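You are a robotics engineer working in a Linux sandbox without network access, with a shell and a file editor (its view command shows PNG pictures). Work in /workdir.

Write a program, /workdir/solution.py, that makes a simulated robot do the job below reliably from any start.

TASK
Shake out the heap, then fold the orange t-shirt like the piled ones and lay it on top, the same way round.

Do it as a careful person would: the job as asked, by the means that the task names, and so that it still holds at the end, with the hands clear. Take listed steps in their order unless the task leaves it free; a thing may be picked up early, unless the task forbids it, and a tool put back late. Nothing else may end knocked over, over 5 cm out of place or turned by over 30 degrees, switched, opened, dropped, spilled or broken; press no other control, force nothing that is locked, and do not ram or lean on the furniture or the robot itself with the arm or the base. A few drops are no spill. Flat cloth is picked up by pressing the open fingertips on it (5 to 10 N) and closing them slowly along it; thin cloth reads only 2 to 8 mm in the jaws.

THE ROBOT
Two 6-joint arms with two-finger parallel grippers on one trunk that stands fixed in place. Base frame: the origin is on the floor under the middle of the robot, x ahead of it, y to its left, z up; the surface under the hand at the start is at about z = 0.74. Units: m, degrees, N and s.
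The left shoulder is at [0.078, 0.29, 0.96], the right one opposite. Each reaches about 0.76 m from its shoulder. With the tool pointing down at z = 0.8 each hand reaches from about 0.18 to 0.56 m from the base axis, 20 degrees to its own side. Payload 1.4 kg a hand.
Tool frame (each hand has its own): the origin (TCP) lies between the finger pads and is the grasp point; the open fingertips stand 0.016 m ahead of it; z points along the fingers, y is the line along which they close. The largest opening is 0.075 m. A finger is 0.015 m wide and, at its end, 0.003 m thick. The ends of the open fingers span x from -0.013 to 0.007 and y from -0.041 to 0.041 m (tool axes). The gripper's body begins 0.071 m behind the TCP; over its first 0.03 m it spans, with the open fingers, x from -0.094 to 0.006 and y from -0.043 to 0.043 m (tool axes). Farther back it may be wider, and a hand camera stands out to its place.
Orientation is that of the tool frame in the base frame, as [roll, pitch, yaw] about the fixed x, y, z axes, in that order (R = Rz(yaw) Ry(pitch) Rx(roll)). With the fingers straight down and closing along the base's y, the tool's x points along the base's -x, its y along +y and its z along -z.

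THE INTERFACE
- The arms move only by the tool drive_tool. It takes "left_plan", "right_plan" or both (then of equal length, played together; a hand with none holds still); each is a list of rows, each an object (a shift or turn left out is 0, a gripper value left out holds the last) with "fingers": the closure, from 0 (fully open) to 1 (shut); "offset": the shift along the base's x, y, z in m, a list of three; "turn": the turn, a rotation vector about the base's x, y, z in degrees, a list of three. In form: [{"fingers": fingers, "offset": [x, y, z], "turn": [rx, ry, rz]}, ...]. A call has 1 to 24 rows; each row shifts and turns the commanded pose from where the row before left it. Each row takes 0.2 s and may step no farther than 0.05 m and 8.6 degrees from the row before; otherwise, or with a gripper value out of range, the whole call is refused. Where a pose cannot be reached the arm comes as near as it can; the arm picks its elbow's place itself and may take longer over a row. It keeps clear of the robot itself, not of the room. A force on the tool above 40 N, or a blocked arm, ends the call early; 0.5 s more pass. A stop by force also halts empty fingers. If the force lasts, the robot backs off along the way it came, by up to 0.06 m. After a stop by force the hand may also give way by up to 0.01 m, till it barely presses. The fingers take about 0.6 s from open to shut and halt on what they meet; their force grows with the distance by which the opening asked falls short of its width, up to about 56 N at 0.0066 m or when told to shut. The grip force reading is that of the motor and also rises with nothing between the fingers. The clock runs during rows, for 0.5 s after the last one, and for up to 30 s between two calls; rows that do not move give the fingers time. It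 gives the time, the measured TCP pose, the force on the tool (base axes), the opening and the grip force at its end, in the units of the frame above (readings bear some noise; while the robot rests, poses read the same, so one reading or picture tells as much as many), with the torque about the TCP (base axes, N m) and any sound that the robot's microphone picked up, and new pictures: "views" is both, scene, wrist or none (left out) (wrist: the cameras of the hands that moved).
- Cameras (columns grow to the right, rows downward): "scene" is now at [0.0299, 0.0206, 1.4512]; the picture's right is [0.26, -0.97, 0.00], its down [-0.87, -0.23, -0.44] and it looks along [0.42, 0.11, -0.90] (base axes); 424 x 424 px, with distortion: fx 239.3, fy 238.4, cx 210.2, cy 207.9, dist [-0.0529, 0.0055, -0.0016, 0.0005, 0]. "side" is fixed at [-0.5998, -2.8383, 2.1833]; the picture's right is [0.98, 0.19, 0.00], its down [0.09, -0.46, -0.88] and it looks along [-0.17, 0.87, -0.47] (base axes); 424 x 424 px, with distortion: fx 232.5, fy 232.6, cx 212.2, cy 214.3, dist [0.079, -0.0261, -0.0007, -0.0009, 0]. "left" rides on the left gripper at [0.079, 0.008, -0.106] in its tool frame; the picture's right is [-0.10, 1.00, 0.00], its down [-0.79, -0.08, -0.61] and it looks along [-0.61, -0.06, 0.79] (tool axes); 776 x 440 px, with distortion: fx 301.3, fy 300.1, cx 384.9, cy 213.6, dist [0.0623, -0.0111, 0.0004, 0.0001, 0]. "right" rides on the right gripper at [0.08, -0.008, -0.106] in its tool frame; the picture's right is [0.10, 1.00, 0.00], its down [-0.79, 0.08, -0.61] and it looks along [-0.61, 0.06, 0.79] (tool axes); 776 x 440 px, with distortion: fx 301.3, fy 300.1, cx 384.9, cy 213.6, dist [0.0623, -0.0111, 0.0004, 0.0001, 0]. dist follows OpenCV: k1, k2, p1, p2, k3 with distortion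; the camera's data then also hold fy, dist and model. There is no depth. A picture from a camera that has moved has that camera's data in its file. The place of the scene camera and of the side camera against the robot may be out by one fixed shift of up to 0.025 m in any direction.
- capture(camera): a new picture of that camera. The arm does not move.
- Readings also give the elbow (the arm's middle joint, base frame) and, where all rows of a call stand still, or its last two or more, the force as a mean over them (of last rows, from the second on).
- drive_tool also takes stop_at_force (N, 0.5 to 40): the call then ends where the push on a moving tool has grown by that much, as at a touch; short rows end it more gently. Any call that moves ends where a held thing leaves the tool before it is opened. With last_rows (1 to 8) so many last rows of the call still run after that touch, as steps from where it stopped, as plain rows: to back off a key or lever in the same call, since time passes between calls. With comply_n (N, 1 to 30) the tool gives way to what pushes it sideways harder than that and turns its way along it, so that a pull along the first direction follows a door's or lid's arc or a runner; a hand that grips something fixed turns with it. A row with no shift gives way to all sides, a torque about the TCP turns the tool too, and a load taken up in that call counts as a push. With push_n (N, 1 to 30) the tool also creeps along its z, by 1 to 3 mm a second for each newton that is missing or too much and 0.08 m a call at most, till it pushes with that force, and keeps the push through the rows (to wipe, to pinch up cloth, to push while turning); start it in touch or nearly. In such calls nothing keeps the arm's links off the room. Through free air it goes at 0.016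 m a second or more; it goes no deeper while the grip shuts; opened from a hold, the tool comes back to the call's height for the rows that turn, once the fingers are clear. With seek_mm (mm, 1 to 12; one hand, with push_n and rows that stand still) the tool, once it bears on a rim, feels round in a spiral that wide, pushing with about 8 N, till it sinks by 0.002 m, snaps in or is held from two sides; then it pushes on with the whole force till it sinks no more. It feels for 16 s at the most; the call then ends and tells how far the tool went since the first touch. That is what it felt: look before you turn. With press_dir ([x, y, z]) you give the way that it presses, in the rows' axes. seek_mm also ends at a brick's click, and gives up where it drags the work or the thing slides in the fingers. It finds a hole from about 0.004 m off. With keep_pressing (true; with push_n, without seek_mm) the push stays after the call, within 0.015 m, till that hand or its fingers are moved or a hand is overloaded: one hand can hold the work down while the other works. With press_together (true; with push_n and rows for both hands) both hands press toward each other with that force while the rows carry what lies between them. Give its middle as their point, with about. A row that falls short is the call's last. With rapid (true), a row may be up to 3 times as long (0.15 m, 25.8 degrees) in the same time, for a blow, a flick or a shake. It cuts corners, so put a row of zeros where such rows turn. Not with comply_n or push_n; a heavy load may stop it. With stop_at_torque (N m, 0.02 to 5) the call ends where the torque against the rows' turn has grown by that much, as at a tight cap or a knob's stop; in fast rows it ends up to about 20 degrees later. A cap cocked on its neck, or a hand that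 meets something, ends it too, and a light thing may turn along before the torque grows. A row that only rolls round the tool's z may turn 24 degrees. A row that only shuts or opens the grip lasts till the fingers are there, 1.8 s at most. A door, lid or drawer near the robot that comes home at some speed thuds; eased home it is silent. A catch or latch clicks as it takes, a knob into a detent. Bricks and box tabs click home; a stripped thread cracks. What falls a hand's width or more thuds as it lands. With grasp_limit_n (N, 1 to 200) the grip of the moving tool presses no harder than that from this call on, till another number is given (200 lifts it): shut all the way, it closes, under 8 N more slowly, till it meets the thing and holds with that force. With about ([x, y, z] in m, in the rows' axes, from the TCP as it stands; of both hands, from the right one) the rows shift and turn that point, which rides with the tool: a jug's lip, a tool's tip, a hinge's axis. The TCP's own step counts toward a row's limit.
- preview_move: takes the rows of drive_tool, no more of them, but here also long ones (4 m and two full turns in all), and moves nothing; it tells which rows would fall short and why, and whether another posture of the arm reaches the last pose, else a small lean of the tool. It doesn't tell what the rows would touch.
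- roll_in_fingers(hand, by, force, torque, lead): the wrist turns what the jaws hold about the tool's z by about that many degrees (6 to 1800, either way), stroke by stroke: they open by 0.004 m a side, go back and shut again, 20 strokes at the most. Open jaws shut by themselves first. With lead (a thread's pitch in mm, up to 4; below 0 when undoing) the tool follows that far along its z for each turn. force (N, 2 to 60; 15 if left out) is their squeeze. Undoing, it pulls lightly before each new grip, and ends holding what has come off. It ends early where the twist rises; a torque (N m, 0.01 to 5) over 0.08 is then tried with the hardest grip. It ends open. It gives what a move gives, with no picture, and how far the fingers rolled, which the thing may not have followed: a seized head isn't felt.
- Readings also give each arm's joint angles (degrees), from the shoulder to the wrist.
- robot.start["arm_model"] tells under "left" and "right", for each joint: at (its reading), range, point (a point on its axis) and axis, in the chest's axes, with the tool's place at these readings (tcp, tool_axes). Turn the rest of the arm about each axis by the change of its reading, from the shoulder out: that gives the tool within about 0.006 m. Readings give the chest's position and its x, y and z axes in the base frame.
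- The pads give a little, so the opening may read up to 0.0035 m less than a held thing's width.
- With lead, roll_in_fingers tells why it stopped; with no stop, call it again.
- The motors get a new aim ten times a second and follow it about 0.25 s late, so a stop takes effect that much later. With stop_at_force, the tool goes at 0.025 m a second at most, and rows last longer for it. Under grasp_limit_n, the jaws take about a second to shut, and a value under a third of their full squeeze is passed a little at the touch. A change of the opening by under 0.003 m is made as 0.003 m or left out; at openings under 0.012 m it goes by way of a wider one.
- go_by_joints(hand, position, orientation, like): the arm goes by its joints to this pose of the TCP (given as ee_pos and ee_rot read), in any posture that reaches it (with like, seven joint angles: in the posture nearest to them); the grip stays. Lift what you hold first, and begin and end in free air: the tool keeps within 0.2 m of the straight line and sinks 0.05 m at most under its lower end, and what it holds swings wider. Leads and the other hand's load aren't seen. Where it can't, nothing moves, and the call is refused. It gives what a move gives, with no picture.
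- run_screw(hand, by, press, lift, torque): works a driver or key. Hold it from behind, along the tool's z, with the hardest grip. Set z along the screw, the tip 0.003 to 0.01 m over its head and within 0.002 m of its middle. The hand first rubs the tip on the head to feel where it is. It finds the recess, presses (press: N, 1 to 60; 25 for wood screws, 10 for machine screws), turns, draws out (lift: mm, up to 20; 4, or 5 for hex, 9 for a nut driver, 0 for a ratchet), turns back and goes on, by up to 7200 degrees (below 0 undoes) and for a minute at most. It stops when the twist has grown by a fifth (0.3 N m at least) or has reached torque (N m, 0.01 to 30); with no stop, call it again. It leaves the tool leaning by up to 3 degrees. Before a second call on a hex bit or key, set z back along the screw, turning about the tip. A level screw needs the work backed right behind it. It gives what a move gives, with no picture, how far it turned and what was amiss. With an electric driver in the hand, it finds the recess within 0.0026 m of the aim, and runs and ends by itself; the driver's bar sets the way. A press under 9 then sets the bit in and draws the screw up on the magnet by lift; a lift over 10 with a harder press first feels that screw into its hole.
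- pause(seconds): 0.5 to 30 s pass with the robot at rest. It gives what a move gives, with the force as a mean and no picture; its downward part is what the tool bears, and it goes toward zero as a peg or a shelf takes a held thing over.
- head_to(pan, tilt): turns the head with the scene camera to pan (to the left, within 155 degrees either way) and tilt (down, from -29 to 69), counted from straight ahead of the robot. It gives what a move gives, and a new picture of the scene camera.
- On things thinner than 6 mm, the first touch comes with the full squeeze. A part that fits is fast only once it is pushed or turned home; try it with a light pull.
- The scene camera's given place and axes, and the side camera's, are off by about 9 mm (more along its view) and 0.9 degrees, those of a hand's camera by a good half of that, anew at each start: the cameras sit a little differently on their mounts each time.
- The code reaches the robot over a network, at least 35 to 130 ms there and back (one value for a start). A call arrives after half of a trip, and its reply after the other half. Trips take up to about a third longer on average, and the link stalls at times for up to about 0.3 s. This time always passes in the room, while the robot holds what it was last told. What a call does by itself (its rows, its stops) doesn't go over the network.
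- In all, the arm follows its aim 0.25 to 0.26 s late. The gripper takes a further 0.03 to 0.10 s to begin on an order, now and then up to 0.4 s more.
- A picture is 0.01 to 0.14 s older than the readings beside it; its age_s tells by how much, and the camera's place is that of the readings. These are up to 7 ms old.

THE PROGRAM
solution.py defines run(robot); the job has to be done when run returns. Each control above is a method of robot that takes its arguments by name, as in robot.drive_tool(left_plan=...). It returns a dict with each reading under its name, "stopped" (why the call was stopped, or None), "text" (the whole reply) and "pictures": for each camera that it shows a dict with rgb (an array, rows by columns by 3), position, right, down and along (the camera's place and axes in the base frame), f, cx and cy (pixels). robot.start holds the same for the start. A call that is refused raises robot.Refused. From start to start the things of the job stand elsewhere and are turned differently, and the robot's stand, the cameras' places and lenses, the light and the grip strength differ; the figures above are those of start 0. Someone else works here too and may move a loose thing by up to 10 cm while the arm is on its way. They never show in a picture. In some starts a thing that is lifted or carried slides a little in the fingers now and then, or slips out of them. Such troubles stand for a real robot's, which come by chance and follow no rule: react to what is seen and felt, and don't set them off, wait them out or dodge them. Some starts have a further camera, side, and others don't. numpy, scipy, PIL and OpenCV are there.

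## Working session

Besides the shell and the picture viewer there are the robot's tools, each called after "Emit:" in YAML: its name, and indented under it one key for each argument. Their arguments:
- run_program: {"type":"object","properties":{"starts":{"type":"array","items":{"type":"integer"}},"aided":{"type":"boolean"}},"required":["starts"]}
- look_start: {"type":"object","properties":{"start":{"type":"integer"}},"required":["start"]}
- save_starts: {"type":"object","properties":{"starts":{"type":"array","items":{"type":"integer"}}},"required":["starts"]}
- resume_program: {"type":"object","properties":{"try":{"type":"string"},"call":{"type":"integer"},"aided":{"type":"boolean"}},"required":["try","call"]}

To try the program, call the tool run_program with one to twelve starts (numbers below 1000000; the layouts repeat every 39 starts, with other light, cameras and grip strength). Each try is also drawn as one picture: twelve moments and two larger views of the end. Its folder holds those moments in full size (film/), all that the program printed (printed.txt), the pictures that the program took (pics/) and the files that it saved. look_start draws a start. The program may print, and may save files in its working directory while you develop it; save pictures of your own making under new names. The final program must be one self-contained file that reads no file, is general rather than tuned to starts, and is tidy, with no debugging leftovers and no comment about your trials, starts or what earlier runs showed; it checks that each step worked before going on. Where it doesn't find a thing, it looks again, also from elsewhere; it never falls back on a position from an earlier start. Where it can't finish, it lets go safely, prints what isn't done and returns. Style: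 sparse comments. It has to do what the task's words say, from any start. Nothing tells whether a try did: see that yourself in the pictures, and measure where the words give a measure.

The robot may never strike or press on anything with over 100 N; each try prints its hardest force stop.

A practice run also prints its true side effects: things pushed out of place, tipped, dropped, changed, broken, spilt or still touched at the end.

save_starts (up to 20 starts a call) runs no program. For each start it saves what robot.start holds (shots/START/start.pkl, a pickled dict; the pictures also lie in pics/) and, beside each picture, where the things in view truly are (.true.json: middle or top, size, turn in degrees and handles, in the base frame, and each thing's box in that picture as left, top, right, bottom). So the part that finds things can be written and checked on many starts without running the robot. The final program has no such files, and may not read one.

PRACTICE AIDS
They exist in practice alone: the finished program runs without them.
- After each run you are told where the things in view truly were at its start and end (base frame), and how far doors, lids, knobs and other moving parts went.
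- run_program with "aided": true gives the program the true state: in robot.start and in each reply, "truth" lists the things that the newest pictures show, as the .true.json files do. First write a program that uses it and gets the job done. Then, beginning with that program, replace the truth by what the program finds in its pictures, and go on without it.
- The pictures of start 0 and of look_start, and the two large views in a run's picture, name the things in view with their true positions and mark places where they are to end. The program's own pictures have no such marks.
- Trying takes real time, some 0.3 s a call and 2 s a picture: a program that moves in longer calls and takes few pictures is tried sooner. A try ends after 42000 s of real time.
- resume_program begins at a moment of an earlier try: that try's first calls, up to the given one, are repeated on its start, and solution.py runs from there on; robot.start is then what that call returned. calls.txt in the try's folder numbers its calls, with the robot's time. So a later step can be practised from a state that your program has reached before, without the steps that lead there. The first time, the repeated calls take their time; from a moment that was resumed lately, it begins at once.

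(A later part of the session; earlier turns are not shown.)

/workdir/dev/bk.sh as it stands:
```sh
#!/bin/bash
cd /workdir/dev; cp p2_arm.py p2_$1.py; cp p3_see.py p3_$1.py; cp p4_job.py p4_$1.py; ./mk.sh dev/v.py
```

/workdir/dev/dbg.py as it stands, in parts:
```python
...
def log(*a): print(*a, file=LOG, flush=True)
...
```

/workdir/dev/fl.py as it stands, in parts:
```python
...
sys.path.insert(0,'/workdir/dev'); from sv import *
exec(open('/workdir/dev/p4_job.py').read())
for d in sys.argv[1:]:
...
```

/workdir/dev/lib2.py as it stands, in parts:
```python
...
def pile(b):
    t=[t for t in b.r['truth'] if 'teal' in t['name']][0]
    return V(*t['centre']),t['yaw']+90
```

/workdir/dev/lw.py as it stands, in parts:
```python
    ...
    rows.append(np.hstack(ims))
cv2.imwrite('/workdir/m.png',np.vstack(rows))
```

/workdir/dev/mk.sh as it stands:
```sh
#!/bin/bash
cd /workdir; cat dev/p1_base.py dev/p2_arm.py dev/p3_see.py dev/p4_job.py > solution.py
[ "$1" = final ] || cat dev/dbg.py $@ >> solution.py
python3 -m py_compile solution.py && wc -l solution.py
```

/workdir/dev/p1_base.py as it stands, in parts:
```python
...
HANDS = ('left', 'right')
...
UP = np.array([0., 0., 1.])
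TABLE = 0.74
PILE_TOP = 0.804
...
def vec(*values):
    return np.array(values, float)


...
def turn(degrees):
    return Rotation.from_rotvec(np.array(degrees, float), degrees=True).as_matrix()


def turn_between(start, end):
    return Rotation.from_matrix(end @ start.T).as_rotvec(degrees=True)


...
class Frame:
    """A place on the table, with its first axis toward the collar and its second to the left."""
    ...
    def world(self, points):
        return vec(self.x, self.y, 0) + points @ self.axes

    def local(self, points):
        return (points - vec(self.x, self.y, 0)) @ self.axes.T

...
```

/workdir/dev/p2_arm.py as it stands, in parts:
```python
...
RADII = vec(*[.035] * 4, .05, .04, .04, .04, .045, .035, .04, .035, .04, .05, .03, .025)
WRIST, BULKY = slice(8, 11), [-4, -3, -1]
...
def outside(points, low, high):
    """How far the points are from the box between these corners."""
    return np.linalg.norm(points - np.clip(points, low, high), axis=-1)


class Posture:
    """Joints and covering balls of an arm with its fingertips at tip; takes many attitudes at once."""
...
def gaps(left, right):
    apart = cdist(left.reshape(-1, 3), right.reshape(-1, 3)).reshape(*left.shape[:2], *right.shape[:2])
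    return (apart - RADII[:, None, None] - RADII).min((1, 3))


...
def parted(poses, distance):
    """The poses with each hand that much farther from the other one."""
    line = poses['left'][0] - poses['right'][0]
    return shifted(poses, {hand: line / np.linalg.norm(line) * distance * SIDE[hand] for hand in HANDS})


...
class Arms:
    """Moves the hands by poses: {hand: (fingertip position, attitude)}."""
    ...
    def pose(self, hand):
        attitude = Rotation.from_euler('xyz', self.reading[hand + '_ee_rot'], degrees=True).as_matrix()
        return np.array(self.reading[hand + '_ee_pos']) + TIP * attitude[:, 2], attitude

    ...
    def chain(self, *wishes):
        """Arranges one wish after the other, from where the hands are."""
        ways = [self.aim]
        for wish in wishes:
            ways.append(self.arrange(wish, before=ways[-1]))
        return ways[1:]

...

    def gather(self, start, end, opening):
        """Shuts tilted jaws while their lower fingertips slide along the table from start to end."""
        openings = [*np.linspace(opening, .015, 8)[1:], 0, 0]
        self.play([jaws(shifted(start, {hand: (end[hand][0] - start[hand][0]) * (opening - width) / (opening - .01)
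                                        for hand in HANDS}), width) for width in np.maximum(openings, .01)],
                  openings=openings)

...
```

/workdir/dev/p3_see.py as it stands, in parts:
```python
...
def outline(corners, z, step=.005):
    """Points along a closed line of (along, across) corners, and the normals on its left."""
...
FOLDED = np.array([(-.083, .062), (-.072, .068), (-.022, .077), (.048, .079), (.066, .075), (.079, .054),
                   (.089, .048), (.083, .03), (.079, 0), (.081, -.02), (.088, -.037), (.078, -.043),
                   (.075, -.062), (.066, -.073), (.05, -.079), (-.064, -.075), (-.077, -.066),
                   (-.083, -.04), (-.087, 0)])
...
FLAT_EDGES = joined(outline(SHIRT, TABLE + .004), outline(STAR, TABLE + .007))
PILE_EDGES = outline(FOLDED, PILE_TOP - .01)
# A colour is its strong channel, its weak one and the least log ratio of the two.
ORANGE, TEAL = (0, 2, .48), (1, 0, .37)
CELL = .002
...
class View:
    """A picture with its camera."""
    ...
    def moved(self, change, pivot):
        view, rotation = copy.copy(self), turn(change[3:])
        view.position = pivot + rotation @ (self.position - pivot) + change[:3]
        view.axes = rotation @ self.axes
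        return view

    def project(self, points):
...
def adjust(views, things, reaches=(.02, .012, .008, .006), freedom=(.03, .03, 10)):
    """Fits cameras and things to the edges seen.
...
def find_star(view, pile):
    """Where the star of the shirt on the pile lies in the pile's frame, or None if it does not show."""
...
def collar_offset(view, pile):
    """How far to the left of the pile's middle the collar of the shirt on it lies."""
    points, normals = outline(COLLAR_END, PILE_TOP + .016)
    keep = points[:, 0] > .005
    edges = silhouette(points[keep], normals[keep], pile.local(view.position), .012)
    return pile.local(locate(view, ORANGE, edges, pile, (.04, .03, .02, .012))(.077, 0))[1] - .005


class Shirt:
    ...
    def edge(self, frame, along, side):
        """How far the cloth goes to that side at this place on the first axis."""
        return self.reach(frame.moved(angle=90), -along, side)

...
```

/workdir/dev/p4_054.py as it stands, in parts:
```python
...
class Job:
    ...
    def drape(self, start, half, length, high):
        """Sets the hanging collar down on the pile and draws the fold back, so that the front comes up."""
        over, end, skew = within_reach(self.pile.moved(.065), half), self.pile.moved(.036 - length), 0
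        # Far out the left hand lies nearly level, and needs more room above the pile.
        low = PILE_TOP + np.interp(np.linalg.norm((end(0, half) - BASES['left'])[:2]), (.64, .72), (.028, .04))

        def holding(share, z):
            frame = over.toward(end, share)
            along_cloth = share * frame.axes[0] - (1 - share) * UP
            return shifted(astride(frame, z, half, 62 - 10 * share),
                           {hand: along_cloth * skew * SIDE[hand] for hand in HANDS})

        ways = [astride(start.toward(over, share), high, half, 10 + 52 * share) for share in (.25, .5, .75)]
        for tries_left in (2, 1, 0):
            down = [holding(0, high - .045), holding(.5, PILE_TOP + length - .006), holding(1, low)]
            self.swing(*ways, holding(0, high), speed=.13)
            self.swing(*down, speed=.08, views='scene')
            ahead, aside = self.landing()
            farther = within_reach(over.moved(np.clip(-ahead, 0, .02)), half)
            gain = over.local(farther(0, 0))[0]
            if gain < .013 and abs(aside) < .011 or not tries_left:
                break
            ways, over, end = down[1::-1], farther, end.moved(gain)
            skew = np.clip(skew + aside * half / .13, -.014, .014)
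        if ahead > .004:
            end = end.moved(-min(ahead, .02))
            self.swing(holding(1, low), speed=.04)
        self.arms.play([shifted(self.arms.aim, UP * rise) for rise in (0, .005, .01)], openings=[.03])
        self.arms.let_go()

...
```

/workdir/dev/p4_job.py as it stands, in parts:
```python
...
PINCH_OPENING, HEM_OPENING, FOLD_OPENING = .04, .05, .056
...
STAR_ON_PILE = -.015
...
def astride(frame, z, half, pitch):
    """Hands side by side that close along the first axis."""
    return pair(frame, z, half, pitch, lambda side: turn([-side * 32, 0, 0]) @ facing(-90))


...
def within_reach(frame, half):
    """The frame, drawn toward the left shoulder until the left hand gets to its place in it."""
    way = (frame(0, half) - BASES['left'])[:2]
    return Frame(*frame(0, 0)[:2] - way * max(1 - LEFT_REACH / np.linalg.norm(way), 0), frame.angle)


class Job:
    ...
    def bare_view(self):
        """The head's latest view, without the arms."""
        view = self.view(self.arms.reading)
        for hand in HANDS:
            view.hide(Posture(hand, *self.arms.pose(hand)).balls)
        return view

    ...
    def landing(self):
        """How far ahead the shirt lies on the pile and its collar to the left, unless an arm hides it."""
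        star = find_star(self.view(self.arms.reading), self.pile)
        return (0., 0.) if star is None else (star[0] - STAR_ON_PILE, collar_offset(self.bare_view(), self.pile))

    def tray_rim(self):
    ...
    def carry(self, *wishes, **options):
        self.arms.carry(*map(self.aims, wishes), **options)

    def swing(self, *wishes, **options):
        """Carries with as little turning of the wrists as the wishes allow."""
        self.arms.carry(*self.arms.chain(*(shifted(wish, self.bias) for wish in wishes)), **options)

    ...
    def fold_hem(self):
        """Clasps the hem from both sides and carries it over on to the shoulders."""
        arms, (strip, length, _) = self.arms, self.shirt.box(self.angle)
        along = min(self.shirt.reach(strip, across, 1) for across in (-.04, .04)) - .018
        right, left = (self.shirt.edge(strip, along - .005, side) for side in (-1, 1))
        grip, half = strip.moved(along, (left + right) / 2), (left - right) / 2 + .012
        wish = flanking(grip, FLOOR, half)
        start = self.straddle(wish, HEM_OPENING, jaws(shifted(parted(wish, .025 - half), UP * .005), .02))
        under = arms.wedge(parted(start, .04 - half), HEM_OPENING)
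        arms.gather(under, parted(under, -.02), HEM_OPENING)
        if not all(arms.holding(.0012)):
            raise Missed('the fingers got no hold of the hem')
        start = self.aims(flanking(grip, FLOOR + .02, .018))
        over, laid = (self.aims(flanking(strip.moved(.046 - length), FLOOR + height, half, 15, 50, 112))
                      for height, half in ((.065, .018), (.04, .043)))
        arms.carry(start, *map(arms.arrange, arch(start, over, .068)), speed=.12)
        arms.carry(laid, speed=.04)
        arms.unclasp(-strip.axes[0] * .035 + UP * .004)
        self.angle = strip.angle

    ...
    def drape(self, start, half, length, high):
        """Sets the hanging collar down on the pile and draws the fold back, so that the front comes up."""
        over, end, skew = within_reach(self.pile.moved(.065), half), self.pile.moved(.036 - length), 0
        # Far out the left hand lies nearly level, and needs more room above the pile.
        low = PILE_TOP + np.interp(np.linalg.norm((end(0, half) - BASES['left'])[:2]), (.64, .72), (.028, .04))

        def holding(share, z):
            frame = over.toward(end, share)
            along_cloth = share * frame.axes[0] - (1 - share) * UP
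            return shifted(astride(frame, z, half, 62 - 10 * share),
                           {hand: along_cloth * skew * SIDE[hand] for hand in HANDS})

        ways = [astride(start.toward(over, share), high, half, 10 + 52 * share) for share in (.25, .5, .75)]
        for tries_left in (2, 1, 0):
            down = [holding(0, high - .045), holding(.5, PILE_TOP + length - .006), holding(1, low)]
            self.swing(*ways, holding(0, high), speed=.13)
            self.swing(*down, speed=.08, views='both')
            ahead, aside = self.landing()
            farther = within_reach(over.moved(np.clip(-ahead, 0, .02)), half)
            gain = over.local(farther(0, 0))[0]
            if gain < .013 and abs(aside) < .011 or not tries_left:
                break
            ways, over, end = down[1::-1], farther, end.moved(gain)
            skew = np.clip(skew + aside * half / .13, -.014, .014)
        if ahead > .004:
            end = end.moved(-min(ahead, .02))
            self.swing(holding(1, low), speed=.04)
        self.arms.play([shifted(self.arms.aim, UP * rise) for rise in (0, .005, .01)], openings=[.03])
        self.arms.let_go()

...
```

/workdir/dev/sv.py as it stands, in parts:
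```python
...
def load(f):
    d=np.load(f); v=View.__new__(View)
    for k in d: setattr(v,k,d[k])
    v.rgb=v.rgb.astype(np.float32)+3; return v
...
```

```bash
cd /workdir; cat > dev/oc.py <<'E'
import sys, pickle, glob
exec(''.join(open('/workdir/dev/'+f).read() for f in ('p1_base.py','p2_arm.py','p3_see.py','p4_job.py')))
EYE=vec(.033,-.003,1.455)
def cover(balls,pts):
    ray=pts-EYE; ray/=np.linalg.norm(ray,axis=1,keepdims=True)
    b=balls-EYE; d=np.sqrt(np.maximum((b*b).sum(-1)[...,None]-(b@ray.T)**2,0))-RADII[:,None]
    return d.min((-1,-2))
for f in sys.argv[1:]:
    d=pickle.load(open(f,'rb')); pile=Frame(*d['pile'])
    _,tip,att,_=d['sights']['left']; _,rt,ra,_=d['sights']['right']
    pts=np.array([pile(.08,a,.82) for a in (-.08,-.04,0,.04,.08)]); star=np.array([pile(-.015+a,b,.835) for a,b in ((0,0),(.03,0),(0,.03),(0,-.03))])
    now=Posture('left',tip,att); R=Posture('right',rt,ra)
    L=np.array([(lean,tilt,yaw) for lean in range(-60,61,5) for tilt in range(-45,46,5) for yaw in range(-60,61,10)],float)
    opt=att@turn(np.outer(L[:,0],[0,-1,0]))@turn(np.outer(L[:,1],[1,0,0]))@turn(np.outer(L[:,2],[0,0,1]))
    arm=Posture('left',tip,opt)
    room=np.minimum(arm.balls[:,BULKY,2]-TABLE,outside(pile.local(arm.balls[:,BULKY]),(-.09,-.085,0),(.09,.085,PILE_TOP)))
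    room=np.minimum((room-RADII[BULKY]).min(1)-.01,arm.clearance-.02)
    ok=(room>0)&(arm.slack>4)&(gaps(arm.balls,R.balls[None])[:,0]>.03)
    ang=np.linalg.norm(turn_between(att,opt),axis=1)
    s='%s (%.2f %.2f %3d) z %s now collar %4.0f star %4.0f |'%(f.split('/')[-2][4:],pile.x,pile.y,pile.angle,(pile.axes@att[:,2]).round(2),cover(now.balls,pts)*1e3,cover(now.balls,star)*1e3)
    for name,P in (('collar',pts),('star',star)):
        c=cover(arm.balls,P)
        for m in (0,.012):
            k=np.nonzero(ok&(c>m))[0]
            s+=' %s>%d: %s'%(name,m*1e3,'-' if not len(k) else '%d° %s'%(ang[k].min(),L[k[ang[k].argmin()]].astype(int).tolist()))
    print(s)
E
python3 dev/oc.py runs/058_start*/land1.pkl
```

```text
start42 (0.33 -0.29  -1) z [ 0.45 -0.51 -0.73] now collar   24 star  -12 | collar>0: 0° [0, 0, 0] collar>12: 0° [0, 0, 0] star>0: 26° [25, 0, 10] star>12: 34° [35, 0, 0]
start45 (0.34 -0.26   0) z [ 0.58 -0.54 -0.62] now collar   52 star    4 | collar>0: 0° [0, 0, 0] collar>12: 0° [0, 0, 0] star>0: 0° [0, 0, 0] star>12: 10° [0, 0, 10]
start49 (0.36 -0.25   2) z [ 0.57 -0.53 -0.62] now collar   60 star   13 | collar>0: 0° [0, 0, 0] collar>12: 0° [0, 0, 0] star>0: 0° [0, 0, 0] star>12: 0° [0, 0, 0]
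start52 (0.32 -0.30  26) z [-0.04 -0.53 -0.85] now collar   -4 star  -36 | collar>0: 5° [0, -5, 0] collar>12: - star>0: 47° [45, 15, -10] star>12: 52° [50, 10, -20]
start56 (0.31 -0.38  17) z [-0.1  -0.76 -0.64] now collar  -13 star  -41 | collar>0: 4° [0, -5, 0] collar>12: 30° [5, 0, 30] star>0: 30° [30, 5, 0] star>12: 39° [35, 5, -20]
start60 (0.35 -0.36  -7) z [ 0.67 -0.54 -0.52] now collar   51 star    4 | collar>0: 0° [0, 0, 0] collar>12: 0° [0, 0, 0] star>0: 0° [0, 0, 0] star>12: 4° [0, -5, 0]
start62 (0.29 -0.24  10) z [-0.25 -0.69 -0.68] now collar  -20 star  -23 | collar>0: 54° [25, 20, 40] collar>12: - star>0: 16° [10, 10, -10] star>12: 23° [20, 10, -10]
start63 (0.33 -0.40  11) z [ 0.06 -0.81 -0.59] now collar   26 star  -26 | collar>0: 0° [0, 0, 0] collar>12: 0° [0, 0, 0] star>0: 22° [20, -10, 0] star>12: 35° [30, -15, -10]
start64 (0.31 -0.29   1) z [ 0.05 -0.66 -0.75] now collar  -10 star  -32 | collar>0: 5° [0, -5, 0] collar>12: 15° [-15, 0, 0] star>0: 18° [15, -10, 0] star>12: 26° [25, -10, 0]
start69 (0.28 -0.34   3) z [-0.25 -0.71 -0.66] now collar  -33 star  -34 | collar>0: 53° [35, 20, 30] collar>12: - star>0: 19° [15, 10, -10] star>12: 38° [35, 15, -10]
start70 (0.34 -0.21  11) z [ 0.33 -0.49 -0.81] now collar   33 star   -9 | collar>0: 0° [0, 0, 0] collar>12: 0° [0, 0, 0] star>0: 30° [30, -5, 0] star>12: 35° [35, -5, 0]
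```

```bash
cd /workdir; cat > dev/lw2.py <<'E'
import sys, pickle, glob
exec(''.join(open('/workdir/dev/'+f).read() for f in ('p1_base.py','p2_arm.py','p3_see.py','p4_job.py')))
ims=[]
for f in sys.argv[1:]:
    d=pickle.load(open(f,'rb')); pile=Frame(*d['pile'])
    pic,tip,att,op=d['sights']['right']
    v=View(pic); v.position=v.position+att@d['shifts']['right']
    im=np.ascontiguousarray(pic['rgb'][:,:,::-1])
    for x,y in v.project(pile.world(outline(FOLDED,PILE_TOP-.01)[0])).clip(-9,2000): cv2.circle(im,(int(x),int(y)),1,(255,0,0),-1)
    o=[t for t in d['truth'] if 'orange' in t['name']][0]
    x,y=v.project(np.array(o['neck'])); cv2.circle(im,(int(x),int(y)),3,(255,0,255),-1)
    im=np.ascontiguousarray(im[:320,200:600])
    cv2.putText(im,f.split('start')[-1][:-4].replace('/land',':')+' n%d'%(pile.local(np.array(o['neck']))[1]*1e3),(5,310),0,.6,(255,255,255),2)
    ims.append(im)
while len(ims)%4: ims.append(ims[0]*0)
cv2.imwrite('/workdir/m.png',np.vstack([np.hstack(ims[i:i+4]) for i in range(0,len(ims),4)]))
E
python3 dev/lw2.py runs/058_start{52,56,62,63,64,69,42,45,49,70}/land1.pkl runs/058_start{45,49}/land2.pkl
```

```text
(no output)
```

View /workdir/m.png

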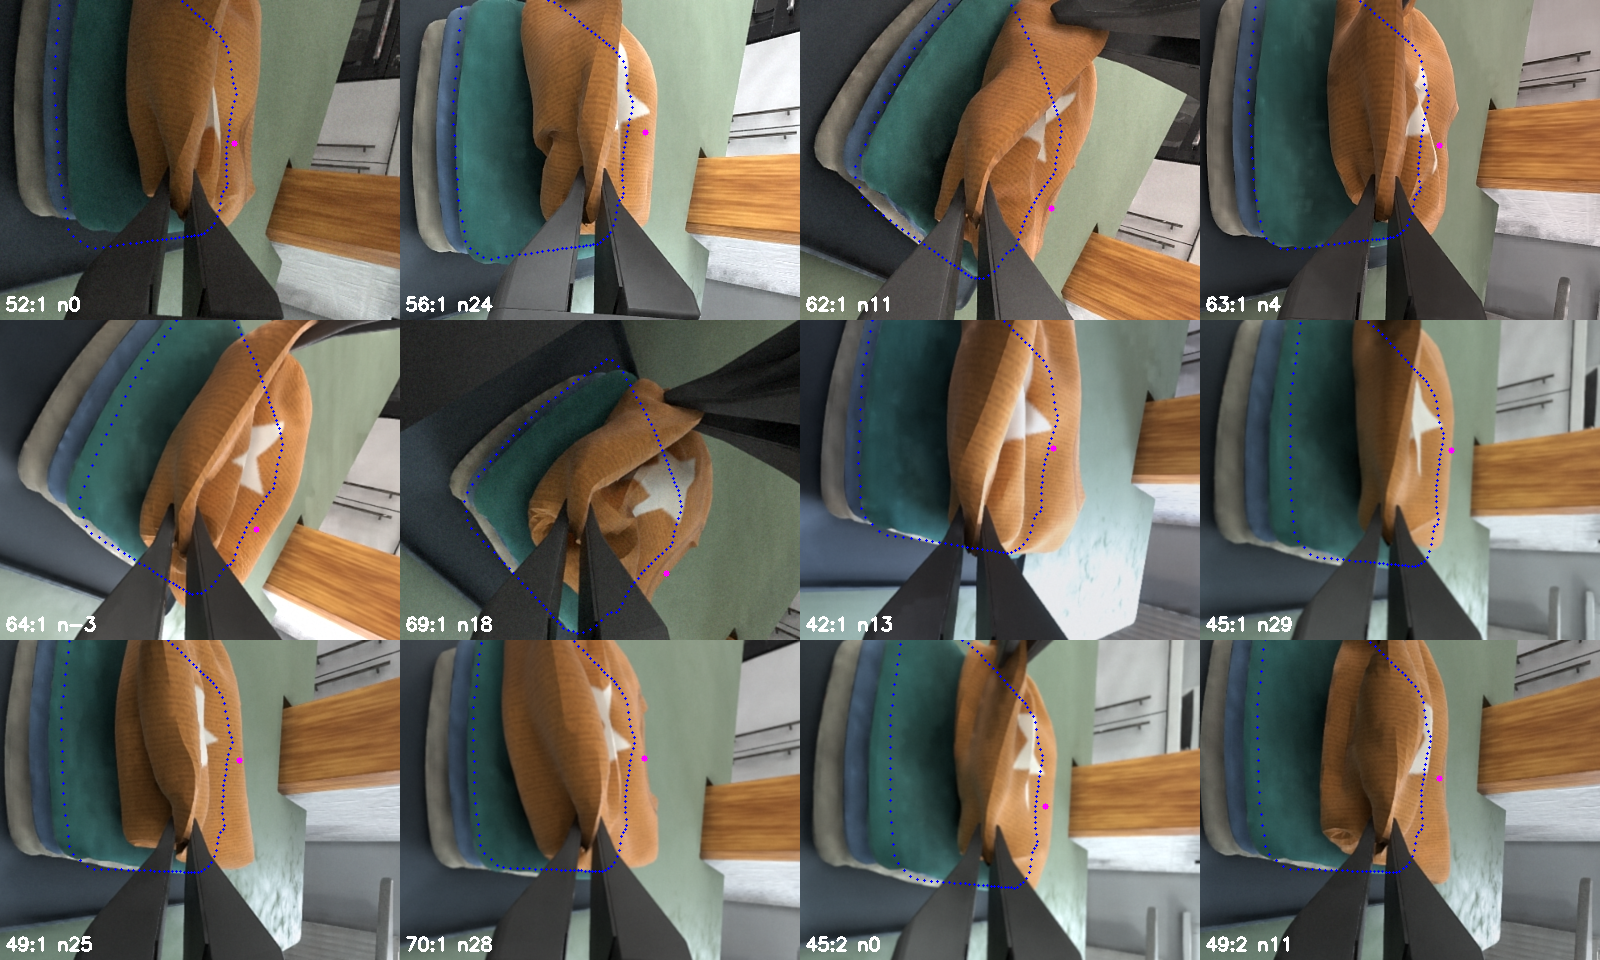

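```bash
cd /workdir; grep -E "fold_hem|!!|MISSED" runs/058_start70/log.txt | cut -c1-200 | head -30; echo; grep -h -B1 "fold_hem>gather" runs/05[78]_start*/log.txt | grep -v '^--' | cut -c5-200 | sed 's/t=[0-9/]*//' | head -60
```

```text
061 fold_hem>straddle>set_down>set_down>travel t=170/2062 | l [0.585 0.206 0.876] e[-1  1  2] F[-9 -3  0] g0.0297 | r [0.607 0.053 0.877] e[-1 -2  3] F[-8 -3  1] g0.0304
062 fold_hem>straddle>set_down>set_down t=171/2063 | l [0.592 0.179 0.808] e[ 2 -2  7] F[-6  0  3] g0.0497 | r [0.603 0.075 0.8  ] e[-2 -5 -1] F[-5 -3  1] g0.0504
063 fold_hem>straddle>set_down>set_down>press t=175/2068 | l [0.588 0.181 0.761] e[ 4 -2 16] F[-4 -1  4] g0.0497 | r [0.609 0.08  0.773] e[13  7 37] F[-4 -3  7] g0.0500
064 fold_hem>straddle>set_down>set_down t=176/2069 | l [0.602 0.181 0.785] e[ 0  0 -1] F[-1  0  2] g0.0497 | r [0.625 0.093 0.797] e[ 1  2 -1] F[-8 -4  2] g0.0504
065 fold_hem>straddle>set_down>set_down>press t=180/2073 | l [0.601 0.182 0.761] e[ 4 -2 20] F[-4  0  5] g0.0497 | r [0.626 0.091 0.776] e[10  7 32] F[4 1 3] g0.0500
066 fold_hem>straddle>set_down>set_down t=181/2077 | l [0.601 0.181 0.775] e[ -1   1 -10] F[-3 -2  0] g0.0497 | r [0.609 0.088 0.78 ] e[ -5  -4 -20] F[ 7  3 -3] g0.0504
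067 fold_hem>straddle>set_down>set_down>press t=184/2107 | l [0.602 0.181 0.762] e[ 5 -2 20] F[-2  0  4] g0.0497 | r [0.614 0.091 0.774] e[ 9  4 28] F[-2 -2  4] g0.0500
068 fold_hem>straddle>grounded   t=186/2108 | l [0.602 0.181 0.762] e[ 3 -1 13] F[2 0 2] g0.0497 | r [0.615 0.09  0.775] e[ 7  2 19] F[1 0 2] g0.0500
069 fold_hem>wedge               t=187/2127 | l [0.607 0.176 0.762] e[ 6 17 11] F[2 6 3] g0.0497 | r [0.622 0.1   0.776] e[ 15 -11  22] F[ 1 -4  4] g0.0504
070 fold_hem>gather              t=188/2141 | l [0.605 0.17  0.76 ] e[ 4 21 25] F[2 2 0] g0.0444 | r [0.621 0.102 0.774] e[ 17 -19  38] F[ 2  0 -1] g0.0403
   !! ['stopped in row 2 (left hand): the force on the tool passed its limit at 40 N (the readings are from after the stop); the commanded pose is now the measured one'] [([-120.2, 4.6, -162.4], [-3.3
   MISSED the fingers got no hold of the hem
076 fold_hem>straddle>set_down>set_down>travel t=202/2223 | l [0.587 0.209 0.878] e[1 4 4] F[-11  -3   0] g0.0297 | r [0.604 0.054 0.877] e[-3 -1  3] F[-4 -2  1] g0.0304
077 fold_hem>straddle>set_down>set_down t=203/2224 | l [0.594 0.184 0.811] e[5 4 9] F[-1  1  2] g0.0497 | r [0.601 0.076 0.803] e[-3 -4  2] F[-7 -3  2] g0.0504
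078 fold_hem>straddle>set_down>set_down>press t=207/2229 | l [0.589 0.184 0.761] e[ 5  0 16] F[-2  0  4] g0.0493 | r [0.607 0.079 0.774] e[11  6 37] F[-1 -2  5] g0.0500
079 fold_hem>straddle>set_down>set_down t=208/2230 | l [0.604 0.181 0.786] e[2 3 1] F[ 7  1 -1] g0.0497 | r [0.615 0.086 0.804] e[ 2 -3  6] F[-10  -5   3] g0.0504
080 fold_hem>straddle>set_down>set_down>press t=211/2235 | l [0.604 0.181 0.761] e[ 7  0 20] F[-3  0  4] g0.0493 | r [0.614 0.086 0.774] e[ 9  4 29] F[3 0 4] g0.0500
081 fold_hem>straddle>grounded   t=212/2236 | l [0.604 0.181 0.762] e[ 5  1 13] F[-2 -1  3] g0.0493 | r [0.614 0.086 0.775] e[ 6  1 20] F[5 1 0] g0.0500
082 fold_hem>wedge               t=214/2238 | l [0.608 0.176 0.762] e[ 7 19 11] F[2 6 3] g0.0493 | r [0.619 0.098 0.776] e[ 13 -10  21] F[-6 -6  5] g0.0500
083 fold_hem>gather              t=217/2301 | l [0.606 0.15  0.745] e[ 5  3 11] F[0 0 2] g0.0053 | r [0.612 0.12  0.759] e[ 8  3 23] F[-4 -3  4] g0.0028
084 fold_hem>carry               t=222/2463 | l [0.331 0.114 0.806] e[0 0 1] F[3 1 1] g0.0049 | r [0.332 0.085 0.822] e[2 0 4] F[2 1 0] g0.0024
085 fold_hem>carry               t=224/2515 | l [0.333 0.135 0.785] e[ 6 -4  5] F[ 0 -2  3] g0.0049 | r [0.331 0.069 0.801] e[-2  9  8] F[0 2 2] g0.0024
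086 fold_hem>unclasp             t=225/2545 | l [0.332 0.136 0.784] e[ 4 -2  4] F[ 0 -1  1] g0.0318 | r [0.334 0.065 0.799] e[0 5 6] F[-1  1  2] g0.0325
087 fold_hem>unclasp             t=226/2575 | l [0.295 0.136 0.784] e[ 2  2 -1] F[ 0  1 -2] g0.0318 | r [0.298 0.054 0.792] e[-1 -2 -4] F[ 3  1 -3] g0.0325
088 fold_hem>unclasp             t=228/2576 | l [0.288 0.183 0.875] e[-1  0 -2] F[ 1  1 -2] g0.0318 | r [0.3   0.006 0.898] e[-3  0 -6] F[ 0  2 -2] g0.0325

fold_hem>wedge                | l [0.587 0.115 0.771] e[ 4 11 14] F[-6  3  6] g0.0496 | r [0.594 0.04  0.764] e[ 9 -6 14] F[-6 -3  4] g0.0498
fold_hem>gather               | l [0.588 0.098 0.754] e[ 5  4 16] F[-3  1  4] g0.0029 | r [0.589 0.056 0.749] e[ 4  0 14] F[-6 -3  4] g0.0041
fold_hem>wedge                | l [0.581 0.137 0.765] e[-1 12 13] F[-4  4  4] g0.0494 | r [0.597 0.036 0.769] e[ 7 -8 16] F[ 1 -2  1] g0.0498
fold_hem>gather               | l [0.584 0.117 0.747] e[ 2  1 11] F[0 2 2] g0.0021 | r [0.594 0.054 0.753] e[ 6  0 17] F[-5 -2  4] g0.0029
fold_hem>wedge                | l [0.585 0.132 0.762] e[ 2  9 12] F[-1  5  3] g0.0503 | r [0.589 0.046 0.764] e[ 11 -11  15] F[-6 -5  4] g0.0496
fold_hem>gather               | l [0.582 0.112 0.747] e[ 1 -1 14] F[0 1 2] g0.0055 | r [0.584 0.064 0.747] e[ 5 -3 14] F[-5 -3  5] g0.0059
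fold_hem>wedge                | l [0.587 0.097 0.759] e[ 7  8 12] F[1 2 2] g0.0505 | r [0.599 0.023 0.768] e[ 11 -10  16] F[-6 -4  4] g0.0496
fold_hem>gather               | l [0.585 0.078 0.741] e[ 4 -1 11] F[2 1 2] g0.0028 | r [0.592 0.043 0.751] e[ 7  1 17] F[-4 -2  4] g0.0031
fold_hem>wedge                | l [0.59  0.155 0.761] e[ 6 10 13] F[-13   1   6] g0.0497 | r [0.621 0.084 0.762] e[ 16 -14  18] F[ 2 -3  4] g0.0497
fold_hem>gather               | l [0.593 0.136 0.743] e[ 6  0 13] F[-5  1  3] g0.0049 | r [0.605 0.106 0.742] e[ 7  0 15] F[-11  -5   5] g0.0038
fold_hem>wedge                | l [0.584 0.118 0.767] e[ 4 18 13] F[4 6 4] g0.0495 | r [0.589 0.025 0.767] e[ 10 -15  15] F[-6 -5  5] g0.0499
fold_hem>gather               | l [0.582 0.094 0.748] e[ 3  4 12] F[-5  1  4] g0.0047 | r [0.582 0.047 0.75 ] e[ 4 -2 14] F[-5 -2  3] g0.0031
fold_hem>wedge                | l [0.586 0.13  0.764] e[ 7  2 13] F[6 3 1] g0.0504 | r [0.61  0.07  0.768] e[ 15 -12  17] F[-2 -5  3] g0.0495
fold_hem>gather               | l [0.587 0.119 0.743] e[ 5 -1  9] F[-6  0  2] g0.0022 | r [0.598 0.088 0.748] e[ 8 -2 15] F[3 0 2] g0.0024
fold_hem>wedge                | l [0.596 0.117 0.767] e[ 5 13 14] F[-3  4  4] g0.0502 | r [0.616 0.035 0.769] e[  9 -10  17] F[-2 -5  4] g0.0502
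fold_hem>gather               | l [0.6   0.095 0.75 ] e[ 6  0 14] F[1 1 3] g0.0035 | r [0.607 0.053 0.75 ] e[ 5 -1 14] F[-5 -3  4] g0.0046
fold_hem>wedge                | l [0.561 0.236 0.763] e[ 3 13 12] F[5 7 2] g0.0502 | r [0.578 0.148 0.771] e[14 -7 20] F[-7 -6  5] g0.0506
fold_hem>gather               | l [0.562 0.215 0.744] e[ 5  2 10] F[2 1 1] g0.0038 | r [0.568 0.166 0.751] e[ 6  3 17] F[-10  -7   6] g0.0019
fold_hem>wedge                | l [0.567 0.14  0.774] e[ 4 11 14] F[4 4 4] g0.0501 | r [0.579 0.055 0.767] e[10 -9 14] F[-11  -7   4] g0.0496
fold_hem>gather               | l [0.569 0.124 0.756] e[ 6  4 14] F[-5  1  3] g0.0041 | r [0.572 0.072 0.75 ] e[ 4 -1 12] F[-3 -3  3] g0.0045
fold_hem>wedge                | l [0.594 0.108 0.766] e[ 8 12 13] F[4 5 3] g0.0494 | r [0.587 0.003 0.765] e[  6 -10  14] F[-5 -4  4] g0.0505
fold_hem>gather               | l [0.589 0.086 0.748] e[ 5  0 12] F[-1  1  2] g0.0043 | r [0.586 0.022 0.748] e[ 4  0 14] F[-5 -2  4] g0.0028
fold_hem>wedge                | l [0.579 0.121 0.762] e[ 7  9 13] F[2 2 0] g0.0496 | r [0.601 0.047 0.764] e[13 -9 16] F[-6 -4  4] g0.0500
fold_hem>gather               | l [0.579 0.105 0.745] e[ 5  2 13] F[-8  1  5] g0.0034 | r [0.591 0.064 0.746] e[ 8 -2 14] F[-5 -3  4] g0.0032
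fold_hem>wedge                | l [0.599 0.117 0.762] e[ 4  0 13] F[0 2 2] g0.0495 | r [0.611 0.048 0.767] e[ 9 -9 17] F[-4 -5  5] g0.0503
fold_hem>gather               | l [0.6   0.109 0.745] e[ 4  1 13] F[1 0 3] g0.0035 | r [0.606 0.066 0.748] e[ 7  0 16] F[-6 -3  4] g0.0043
fold_hem>wedge                | l [0.624 0.111 0.763] e[ 8 15 14] F[7 5 2] g0.0502 | r [0.608 0.03  0.764] e[ 6 -4 16] F[-7 -5  5] g0.0502
fold_hem>gather               | l [0.615 0.088 0.743] e[ 5  1 10] F[4 0 1] g0.0057 | r [0.607 0.043 0.746] e[ 3  0 14] F[-7 -3  2] g0.0030
fold_hem>wedge                | l [0.602 0.107 0.76 ] e[ 6 11 11] F[-5  3  4] g0.0500 | r [0.606 0.034 0.776] e[  8 -10  19] F[-7 -6  5] g0.0497
fold_hem>gather               | l [0.598 0.09  0.744] e[ 3  3 10] F[-6  1  3] g0.0029 | r [0.601 0.055 0.759] e[ 4  1 21] F[-5 -2  4] g0.0036
fold_hem>wedge                | l [0.559 0.085 0.759] e[ 3  2 11] F[-10   2   4] g0.0502 | r [0.575 0.018 0.768] e[ 12 -11  15] F[-5 -4  4] g0.0502
fold_hem>gather               | l [0.559 0.076 0.74 ] e[1 3 8] F[-4  1  3] g0.0043 | r [0.568 0.039 0.75 ] e[ 7  0 16] F[-4 -2  4] g0.0031
fold_hem>wedge                | l [0.6   0.148 0.769] e[ 5 14 14] F[3 5 3] g0.0493 | r [0.616 0.055 0.766] e[15 -8 16] F[-10  -7   6] g0.0504
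fold_hem>gather               | l [0.599 0.125 0.751] e[ 5  1 14] F[-4  0  3] g0.0042 | r [0.607 0.075 0.749] e[ 8  2 14] F[-6 -2  3] g0.0034
fold_hem>wedge                | l [0.586 0.115 0.767] e[ 4 12 13] F[-2  5  6] g0.0499 | r [0.588 0.029 0.767] e[ 7 -8 15] F[-10  -5   6] g0.0495
fold_hem>gather               | l [0.584 0.094 0.749] e[ 3  1 12] F[-1  2  2] g0.0051 | r [0.586 0.047 0.749] e[ 4  1 13] F[-5 -3  4] g0.0035
fold_hem>wedge                | l [0.603 0.123 0.764] e[ 8 16 13] F[2 6 3] g0.0499 | r [0.611 0.039 0.767] e[ 10 -14  17] F[-5 -5  5] g0.0497
fold_hem>gather               | l [0.601 0.1   0.746] e[ 7  2 13] F[-7  1  4] g0.0040 | r [0.603 0.06  0.749] e[ 5 -3 16] F[-4 -4  3] g0.0024
fold_hem>wedge                | l [0.591 0.122 0.776] e[ 1 17 15] F[5 7 5] g0.0495 | r [0.601 0.039 0.767] e[ 7 -9 14] F[-4 -5  3] g0.0501
fold_hem>gather               | l [0.596 0.1   0.758] e[ 7  4 16] F[1 1 2] g0.0022 | r [0.593 0.055 0.75 ] e[ 1 -2 12] F[-6 -3  3] g0.0042
fold_hem>wedge                | l [0.607 0.176 0.762] e[ 6 17 11] F[2 6 3] g0.0497 | r [0.622 0.1   0.776] e[ 15 -11  22] F[ 1 -4  4] g0.0504
fold_hem>gather               | l [0.605 0.17  0.76 ] e[ 4 21 25] F[2 2 0] g0.0444 | r [0.621 0.102 0.774] e[ 17 -19  38] F[ 2  0 -1] g0.0403
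fold_hem>wedge                | l [0.608 0.176 0.762] e[ 7 19 11] F[2 6 3] g0.0493 | r [0.619 0.098 0.776] e[ 13 -10  21] F[-6 -6  5] g0.0500
fold_hem>gather               | l [0.606 0.15  0.745] e[ 5  3 11] F[0 0 2] g0.0053 | r [0.612 0.12  0.759] e[ 8  3 23] F[-4 -3  4] g0.0028
```

```bash
cd /workdir; python3 - <<'E'
import re
def sub(f,a,b):
    s=open(f).read(); assert s.count(a)==1,(f,a,s.count(a)); open(f,'w').write(s.replace(a,b))
sub('dev/p2_arm.py',"    def gather(self, start, end, opening):","    def gather(self, start, end, opening, **options):")
sub('dev/p2_arm.py',"""for width in np.maximum(openings, .01)],
                  openings=openings)""","""for width in np.maximum(openings, .01)],
                  openings=openings, **options)""")
sub('dev/p4_job.py',"arms.gather(under, parted(under, -.02), HEM_OPENING)","arms.gather(under, parted(under, -.02), HEM_OPENING, stop_at_force=25)")
sub('dev/p3_see.py',"(.077, 0))[1] - .005","(.077, 0))[1]")
sub('dev/p3_see.py',"""PILE_EDGES = outline(FOLDED, PILE_TOP - .01)
""","""PILE_EDGES = outline(FOLDED, PILE_TOP - .01)
NEAR_EDGES = tuple(part[PILE_EDGES[0][:, 0] < -.065] for part in PILE_EDGES)
""")
sub('dev/p4_job.py','''        """How far ahead the shirt lies on the pile and its collar to the left, unless an arm hides it."""
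        star = find_star(self.view(self.arms.reading), self.pile)
        return (0., 0.) if star is None else (star[0] - STAR_ON_PILE, collar_offset(self.bare_view(), self.pile))
''','''        """How far ahead the held shirt lies on the pile, and its collar to the left."""
        view, star = self.bare_view(), find_star(self.view(self.arms.reading), self.pile)
        if star is None:
            view = self.peek()
            star = find_star(view, self.pile)
        return (0., 0.) if star is None else (star[0] - STAR_ON_PILE, collar_offset(view, self.pile))

    def peek(self):
        """The right hand's view when it stands up on the fold that it holds, set right by the pile's near edge."""
        arms, held = self.arms, dict(self.arms.aim)
        upright = held['right'][0] + UP * .005, astride(self.pile, 0, 0, 10)['right'][1]
        arms.carry(*arms.chain({**held, 'right': upright}), rest=1, views='wrist')
        view, tip = self.cameras['right'].view(*arms.sight('right')), arms.pose('right')[0]
        arms.carry(held)
        return adjust([(view, tip, vec(.006, .006, .003, 3, 3, 3))], [(TEAL, NEAR_EDGES, self.pile)], freedom=0)[0][0]
''')
sub('dev/p4_job.py',"over, end, skew = within_reach(self.pile.moved(.065), half), self.pile.moved(.036 - length), 0","over, end, skew = within_reach(self.pile.moved(.065, -.003), half), self.pile.moved(.036 - length, -.003), 0")
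sub('dev/p4_job.py',"self.swing(*down, speed=.08, views='both')","self.swing(*down, speed=.08, views='scene')")
E
cat > dev/v.py <<'E'
NL = [0]
sight0 = Arms.sight
def sight(self, hand):
    s = sight0(self, hand); self.last_sight = s; self.last_truth = self.reading.get('truth'); return s
Arms.sight = sight
def landing(self):
    NL[0] += 1; r = self.arms.reading; before = r.get('truth')
    bare, star = self.bare_view(), find_star(self.view(r), self.pile)
    scene = None if star is None else (star[0] - STAR_ON_PILE, collar_offset(bare, self.pile))
    view = self.peek(); star = find_star(view, self.pile)
    wrist = None if star is None else (star[0] - STAR_ON_PILE, collar_offset(view, self.pile))
    after = self.robot.capture(camera='scene').get('truth')
    pickle.dump(dict(sight=self.arms.last_sight, shift=self.cameras['right'].shift, pile=(self.pile.x, self.pile.y, self.pile.angle), before=before, during=self.arms.last_truth, after=after, scene=scene, wrist=wrist), open('peek%d.pkl' % NL[0], 'wb'))
    f = scene or wrist or (0., 0.)
    log('       landing', (np.array(f) * 1e3).round(), 'scene', scene and (np.array(scene) * 1e3).round(), 'wrist', wrist and (np.array(wrist) * 1e3).round())
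    return f
Job.landing = landing
E
cat dev/dry.py | head -60; dev/bk.sh 059
```

```text
import sys,os,pickle,json,numpy as np,traceback
from scipy.spatial.transform import Rotation as Rot
exec(''.join(open(f'/workdir/dev/{n}.py').read() for n in('p1_base','p2_arm','p3_see','p4_job')))
def tf(T):
    o=[t for t in T if 'orange' in t['name']][0]; c=np.array(o['own_corners']); hem=c[:2].mean(0); d=o['neck']-hem; a=np.degrees(np.arctan2(d[1],d[0]))
    p=[t for t in T if 'teal' in t['name']][0]
    return Frame(*hem[:2],a).moved(.219),Frame(*p['centre'][:2],p['yaw']+90)
Job.standing=lambda s,h:(vec(*s.wish[h][0][:2],s.arms.pose(h)[0][2]),s.wish[h][1])
d0=Job.set_down
def sd(s,w,*a): r=d0x(s,w,*a); s.bias=dict.fromkeys(HANDS,np.zeros(3)); return r
def d0x(s,w,*a): s.wish={h:(p[0]*vec(1,1,0)+UP*(.743+abs(p[1][2,1])*a[0]/2),p[1]) for h,p in w.items()}; return d0(s,w,*a)
Job.set_down=sd
class Fake:
    class Refused(Exception): pass
    def __init__(s,n):
        s.start=pickle.load(open(f'/workdir/shots/{n%39}/start.pkl','rb'))
        s.truth=json.load(open(f'/workdir/shots/{n%39}/pics/000_scene.true.json'))['things']
        s.r=dict(s.start,stopped=None,text=''); s.stats={}; s.pile=None
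        s.p={h:np.array(s.r[h+'_ee_pos']) for h in HANDS}
        s.R={h:Rot.from_euler('xyz',s.r[h+'_ee_rot'],degrees=True) for h in s.p}
    def drive_tool(s,left_plan=None,right_plan=None,rapid=False,**k):
        s.r=dict(s.r); st=traceback.extract_stack(); fr=[f for f in st if f.filename=='<string>']
        tag='%s:%d>%s'%(fr[0].name,fr[0].lineno,fr[1].name if len(fr)>2 else '')
        for i in range(len(left_plan or right_plan)):
            A={}
            for h,pl in(('left',left_plan),('right',right_plan)):
                if pl:
                    row=pl[i]; m=3 if rapid else 1
                    if np.linalg.norm(row['offset'])>.05*m or np.linalg.norm(row['turn'])>8.6*m: print('REFUSED',tag,row)
                    s.p[h]=s.p[h]+row['offset']; s.R[h]=Rot.from_rotvec(row['turn'],degrees=True)*s.R[h]
                    if 'fingers' in row: s.r[h+'_finger_gap']=round(max(.007,.075*(1-row['fingers'])),4)
                R=s.R[h].as_matrix(); tip=s.p[h]+TIP*R[:,2]; A[h]=a=Posture(h,tip,R)
                tr=a.clearance
                s.note(tag,'slack'+h[0],a.slack,-2); s.note(tag,'trunk'+h[0],tr*1e3,4)
                if 'travel' in [f.name for f in fr]: s.note(tag,'z'+h[0],(tip[2]-(.82 if np.linalg.norm(s.pile.local(tip)[:2])<.16 else .75))*1e3,8)
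                p=s.p[h].copy(); p[2]=max(p[2],.743-.016*R[2,2])
                s.r[h+'_ee_pos']=p.tolist(); s.r[h+'_ee_rot']=s.R[h].as_euler('xyz',degrees=True).tolist(); s.r[h+'_force']=[0,0,7]
            if os.environ.get('V') and min(a.slack for a in A.values())<-2: print(tag,{h:(s.p[h].round(3),a.joints.round()) for h,a in A.items() if a.slack<-2})
            s.note(tag,'gap',gaps(A['left'].balls[None],A['right'].balls[None])[0,0]*1e3,25)
        s.r['time']+=.5+.2*len(left_plan or right_plan)
        return s.r
    def note(s,tag,k,v,lim):
        if v<lim: d=s.stats.setdefault(tag,{}); d[k]=min(d.get(k,1e9),round(float(v)))
if __name__=='__main__':
  for n in (map(int,sys.argv[1:]) if sys.argv[1:] else range(20)):
    r=Fake(n); j=Job(r); S,j.pile=tf(r.truth); r.pile=j.pile; a=j.arms; a.pile=j.pile; arrange=a.arrange; j.bare_view=lambda:0
    a.park()
    a.travel(arrange({'left': (S(-.02, 0, .79), facing(S.angle, -10)),'right': (j.pile(0, 0, .83), facing(j.pile.angle, -10))})); a.go(arrange(shifted(a.aim,UP*.07)))
    def shape(c,f): sh=Shirt.__new__(Shirt); sh.mask=drawn(c,f); sh.rise=0; sh.changed=lambda v:0; sh.spread=sh.face_down=lambda:f; sh.half_folded=lambda a:f; j.shirt=sh
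    shape(SHIRT,S)
    def look(): a.park(); shape(SHIRT,Frame(.51,(S.y+j.berth().y)/2,S.angle/3))
    j.look=look; j.overhang=lambda *a:dict(left=0,right=0); Q=[vec(.015,0),vec(-.015,.02*(-1)**n)]; j.view=lambda r:0; find_pile=lambda v:None; j.landing=Q.pop
    j.shake_out(); a.park(); S=j.berth().moved(.03); shape(SHIRT*(-1,.9),S); j.smooth(); a.park(); S=Frame(.41,S.y,S.angle); rim=j.tray_rim(); shape(SHIRT*(-1,1),S)
    j.fold_right(); a.park(); G=S.moved(0,-max(S.y-max(rim+.15,np.clip(rim+.19,.055,.07)),0)); shape(SHIRT*(-1,1),G)
    j.fold_left(); a.park(); S=G.moved(0,max(rim+.165-G(-.08,0)[1],0)); shape(np.c_[-SHIRT[:,0]*.94-.008,SHIRT[:,1].clip(-.06,.06)],S)
    j.fold_hem(); a.park(); shape(np.c_[(-SHIRT[:,0]).clip(-1,.045),SHIRT[:,1].clip(-.075,.075)],S); j.stack(); a.park(); j.pat(); a.park()
    print(n,'t %.0f'%(r.r['time']),r.stats)
1412 solution.py
```

```bash
cd /workdir; python3 - <<'E'
s=open('dev/dry.py').read()
s=s.replace("j.landing=Q.pop","j.landing=lambda:(dpeek(j),Q.pop())[1]")
s=s.replace("if __name__=='__main__':","""def dpeek(j):
    arms, held = j.arms, dict(j.arms.aim)
    upright = held['right'][0] + UP * .005, astride(j.pile, 0, 0, 10)['right'][1]
    arms.carry(*arms.chain({**held, 'right': upright}), rest=1)
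    tip,att=arms.aim['right']; cam=tip+att@vec(.08,-.008,-.122)
    if os.environ.get('P'): print('   pile %.2f %.2f %d cam'%(j.pile.x,j.pile.y,j.pile.angle),(j.pile.local(cam)*1e3).round(),'looks',(j.pile.axes@att@vec(-.61,.06,.79)).round(2),'turn %.0f left %.0f'%tuple(np.linalg.norm(turn_between(held[h][1],arms.aim[h][1])) for h in HANDS[::-1]))
    arms.carry(held)
if __name__=='__main__':""")
open('dev/dry.py','w').write(s)
E
ls shots | tr '\n' ' '; for n in 3 6 13 17 2 4 10 11; do (P=1 python3 dev/dry.py $n > /tmp/dry$n.txt 2>&1 &) ; done; sleep 60; cat /tmp/dry{3,6,13,17,2,4,10,11}.txt
```

```text
0 1 10 11 117 118 119 12 120 121 122 123 124 125 126 127 128 129 13 130 131 132 133 134 135 136 14 15 16 17 18 19 2 3 39 4 40 41 42 43 44 45 46 47 48 49 5 50 51 52 53 54 55 56 57 58 6 7 78 79 8 80 81 82 83 84 85 86 87 88 89 9 90 91 92 93 94 95 96 97    pile 0.33 -0.29 -3 cam [-88. -52. 979.] looks [ 0.23 -0.1  -0.97] turn 31 left 0
   pile 0.33 -0.29 -3 cam [-84. -50. 974.] looks [ 0.35 -0.11 -0.93] turn 35 left 0
3 t 200 {}
   pile 0.34 -0.26 0 cam [-107.  -50.  974.] looks [ 0.35 -0.11 -0.93] turn 37 left 0
   pile 0.34 -0.26 0 cam [-100.  -50.  974.] looks [ 0.35 -0.11 -0.93] turn 35 left 0
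6 t 200 {}
   pile 0.32 -0.30 27 cam [-107.  -51.  974.] looks [ 0.35 -0.11 -0.93] turn 35 left 0
   pile 0.32 -0.30 27 cam [-84. -51. 974.] looks [ 0.35 -0.11 -0.93] turn 35 left 0
13 t 203 {}
   pile 0.32 -0.38 18 cam [-107.  -50.  979.] looks [ 0.35 -0.11 -0.93] turn 35 left 0
   pile 0.32 -0.38 18 cam [-84. -50. 979.] looks [ 0.35 -0.11 -0.93] turn 35 left 0
17 t 201 {}
   pile 0.42 -0.26 20 cam [-107.  -50.  974.] looks [ 0.35 -0.11 -0.93] turn 35 left 0
   pile 0.42 -0.26 20 cam [-100.  -50.  974.] looks [ 0.35 -0.11 -0.93] turn 35 left 0
2 t 184 {}
   pile 0.42 -0.26 13 cam [-107.  -50.  974.] looks [ 0.35 -0.11 -0.93] turn 35 left 0
   pile 0.42 -0.26 13 cam [-100.  -50.  974.] looks [ 0.35 -0.11 -0.93] turn 35 left 0
4 t 202 {'park:304>travel': {'slackl': -2}}
   pile 0.37 -0.25 1 cam [-107.  -51.  974.] looks [ 0.35 -0.11 -0.93] turn 37 left 0
   pile 0.37 -0.25 1 cam [-100.  -51.  974.] looks [ 0.35 -0.11 -0.93] turn 37 left 0
10 t 202 {}
   pile 0.49 -0.38 9 cam [-107.  -50.  986.] looks [ 0.35 -0.11 -0.93] turn 35 left 5
   pile 0.49 -0.38 9 cam [-87. -50. 986.] looks [ 0.35 -0.11 -0.93] turn 35 left 5
11 t 200 {}
```

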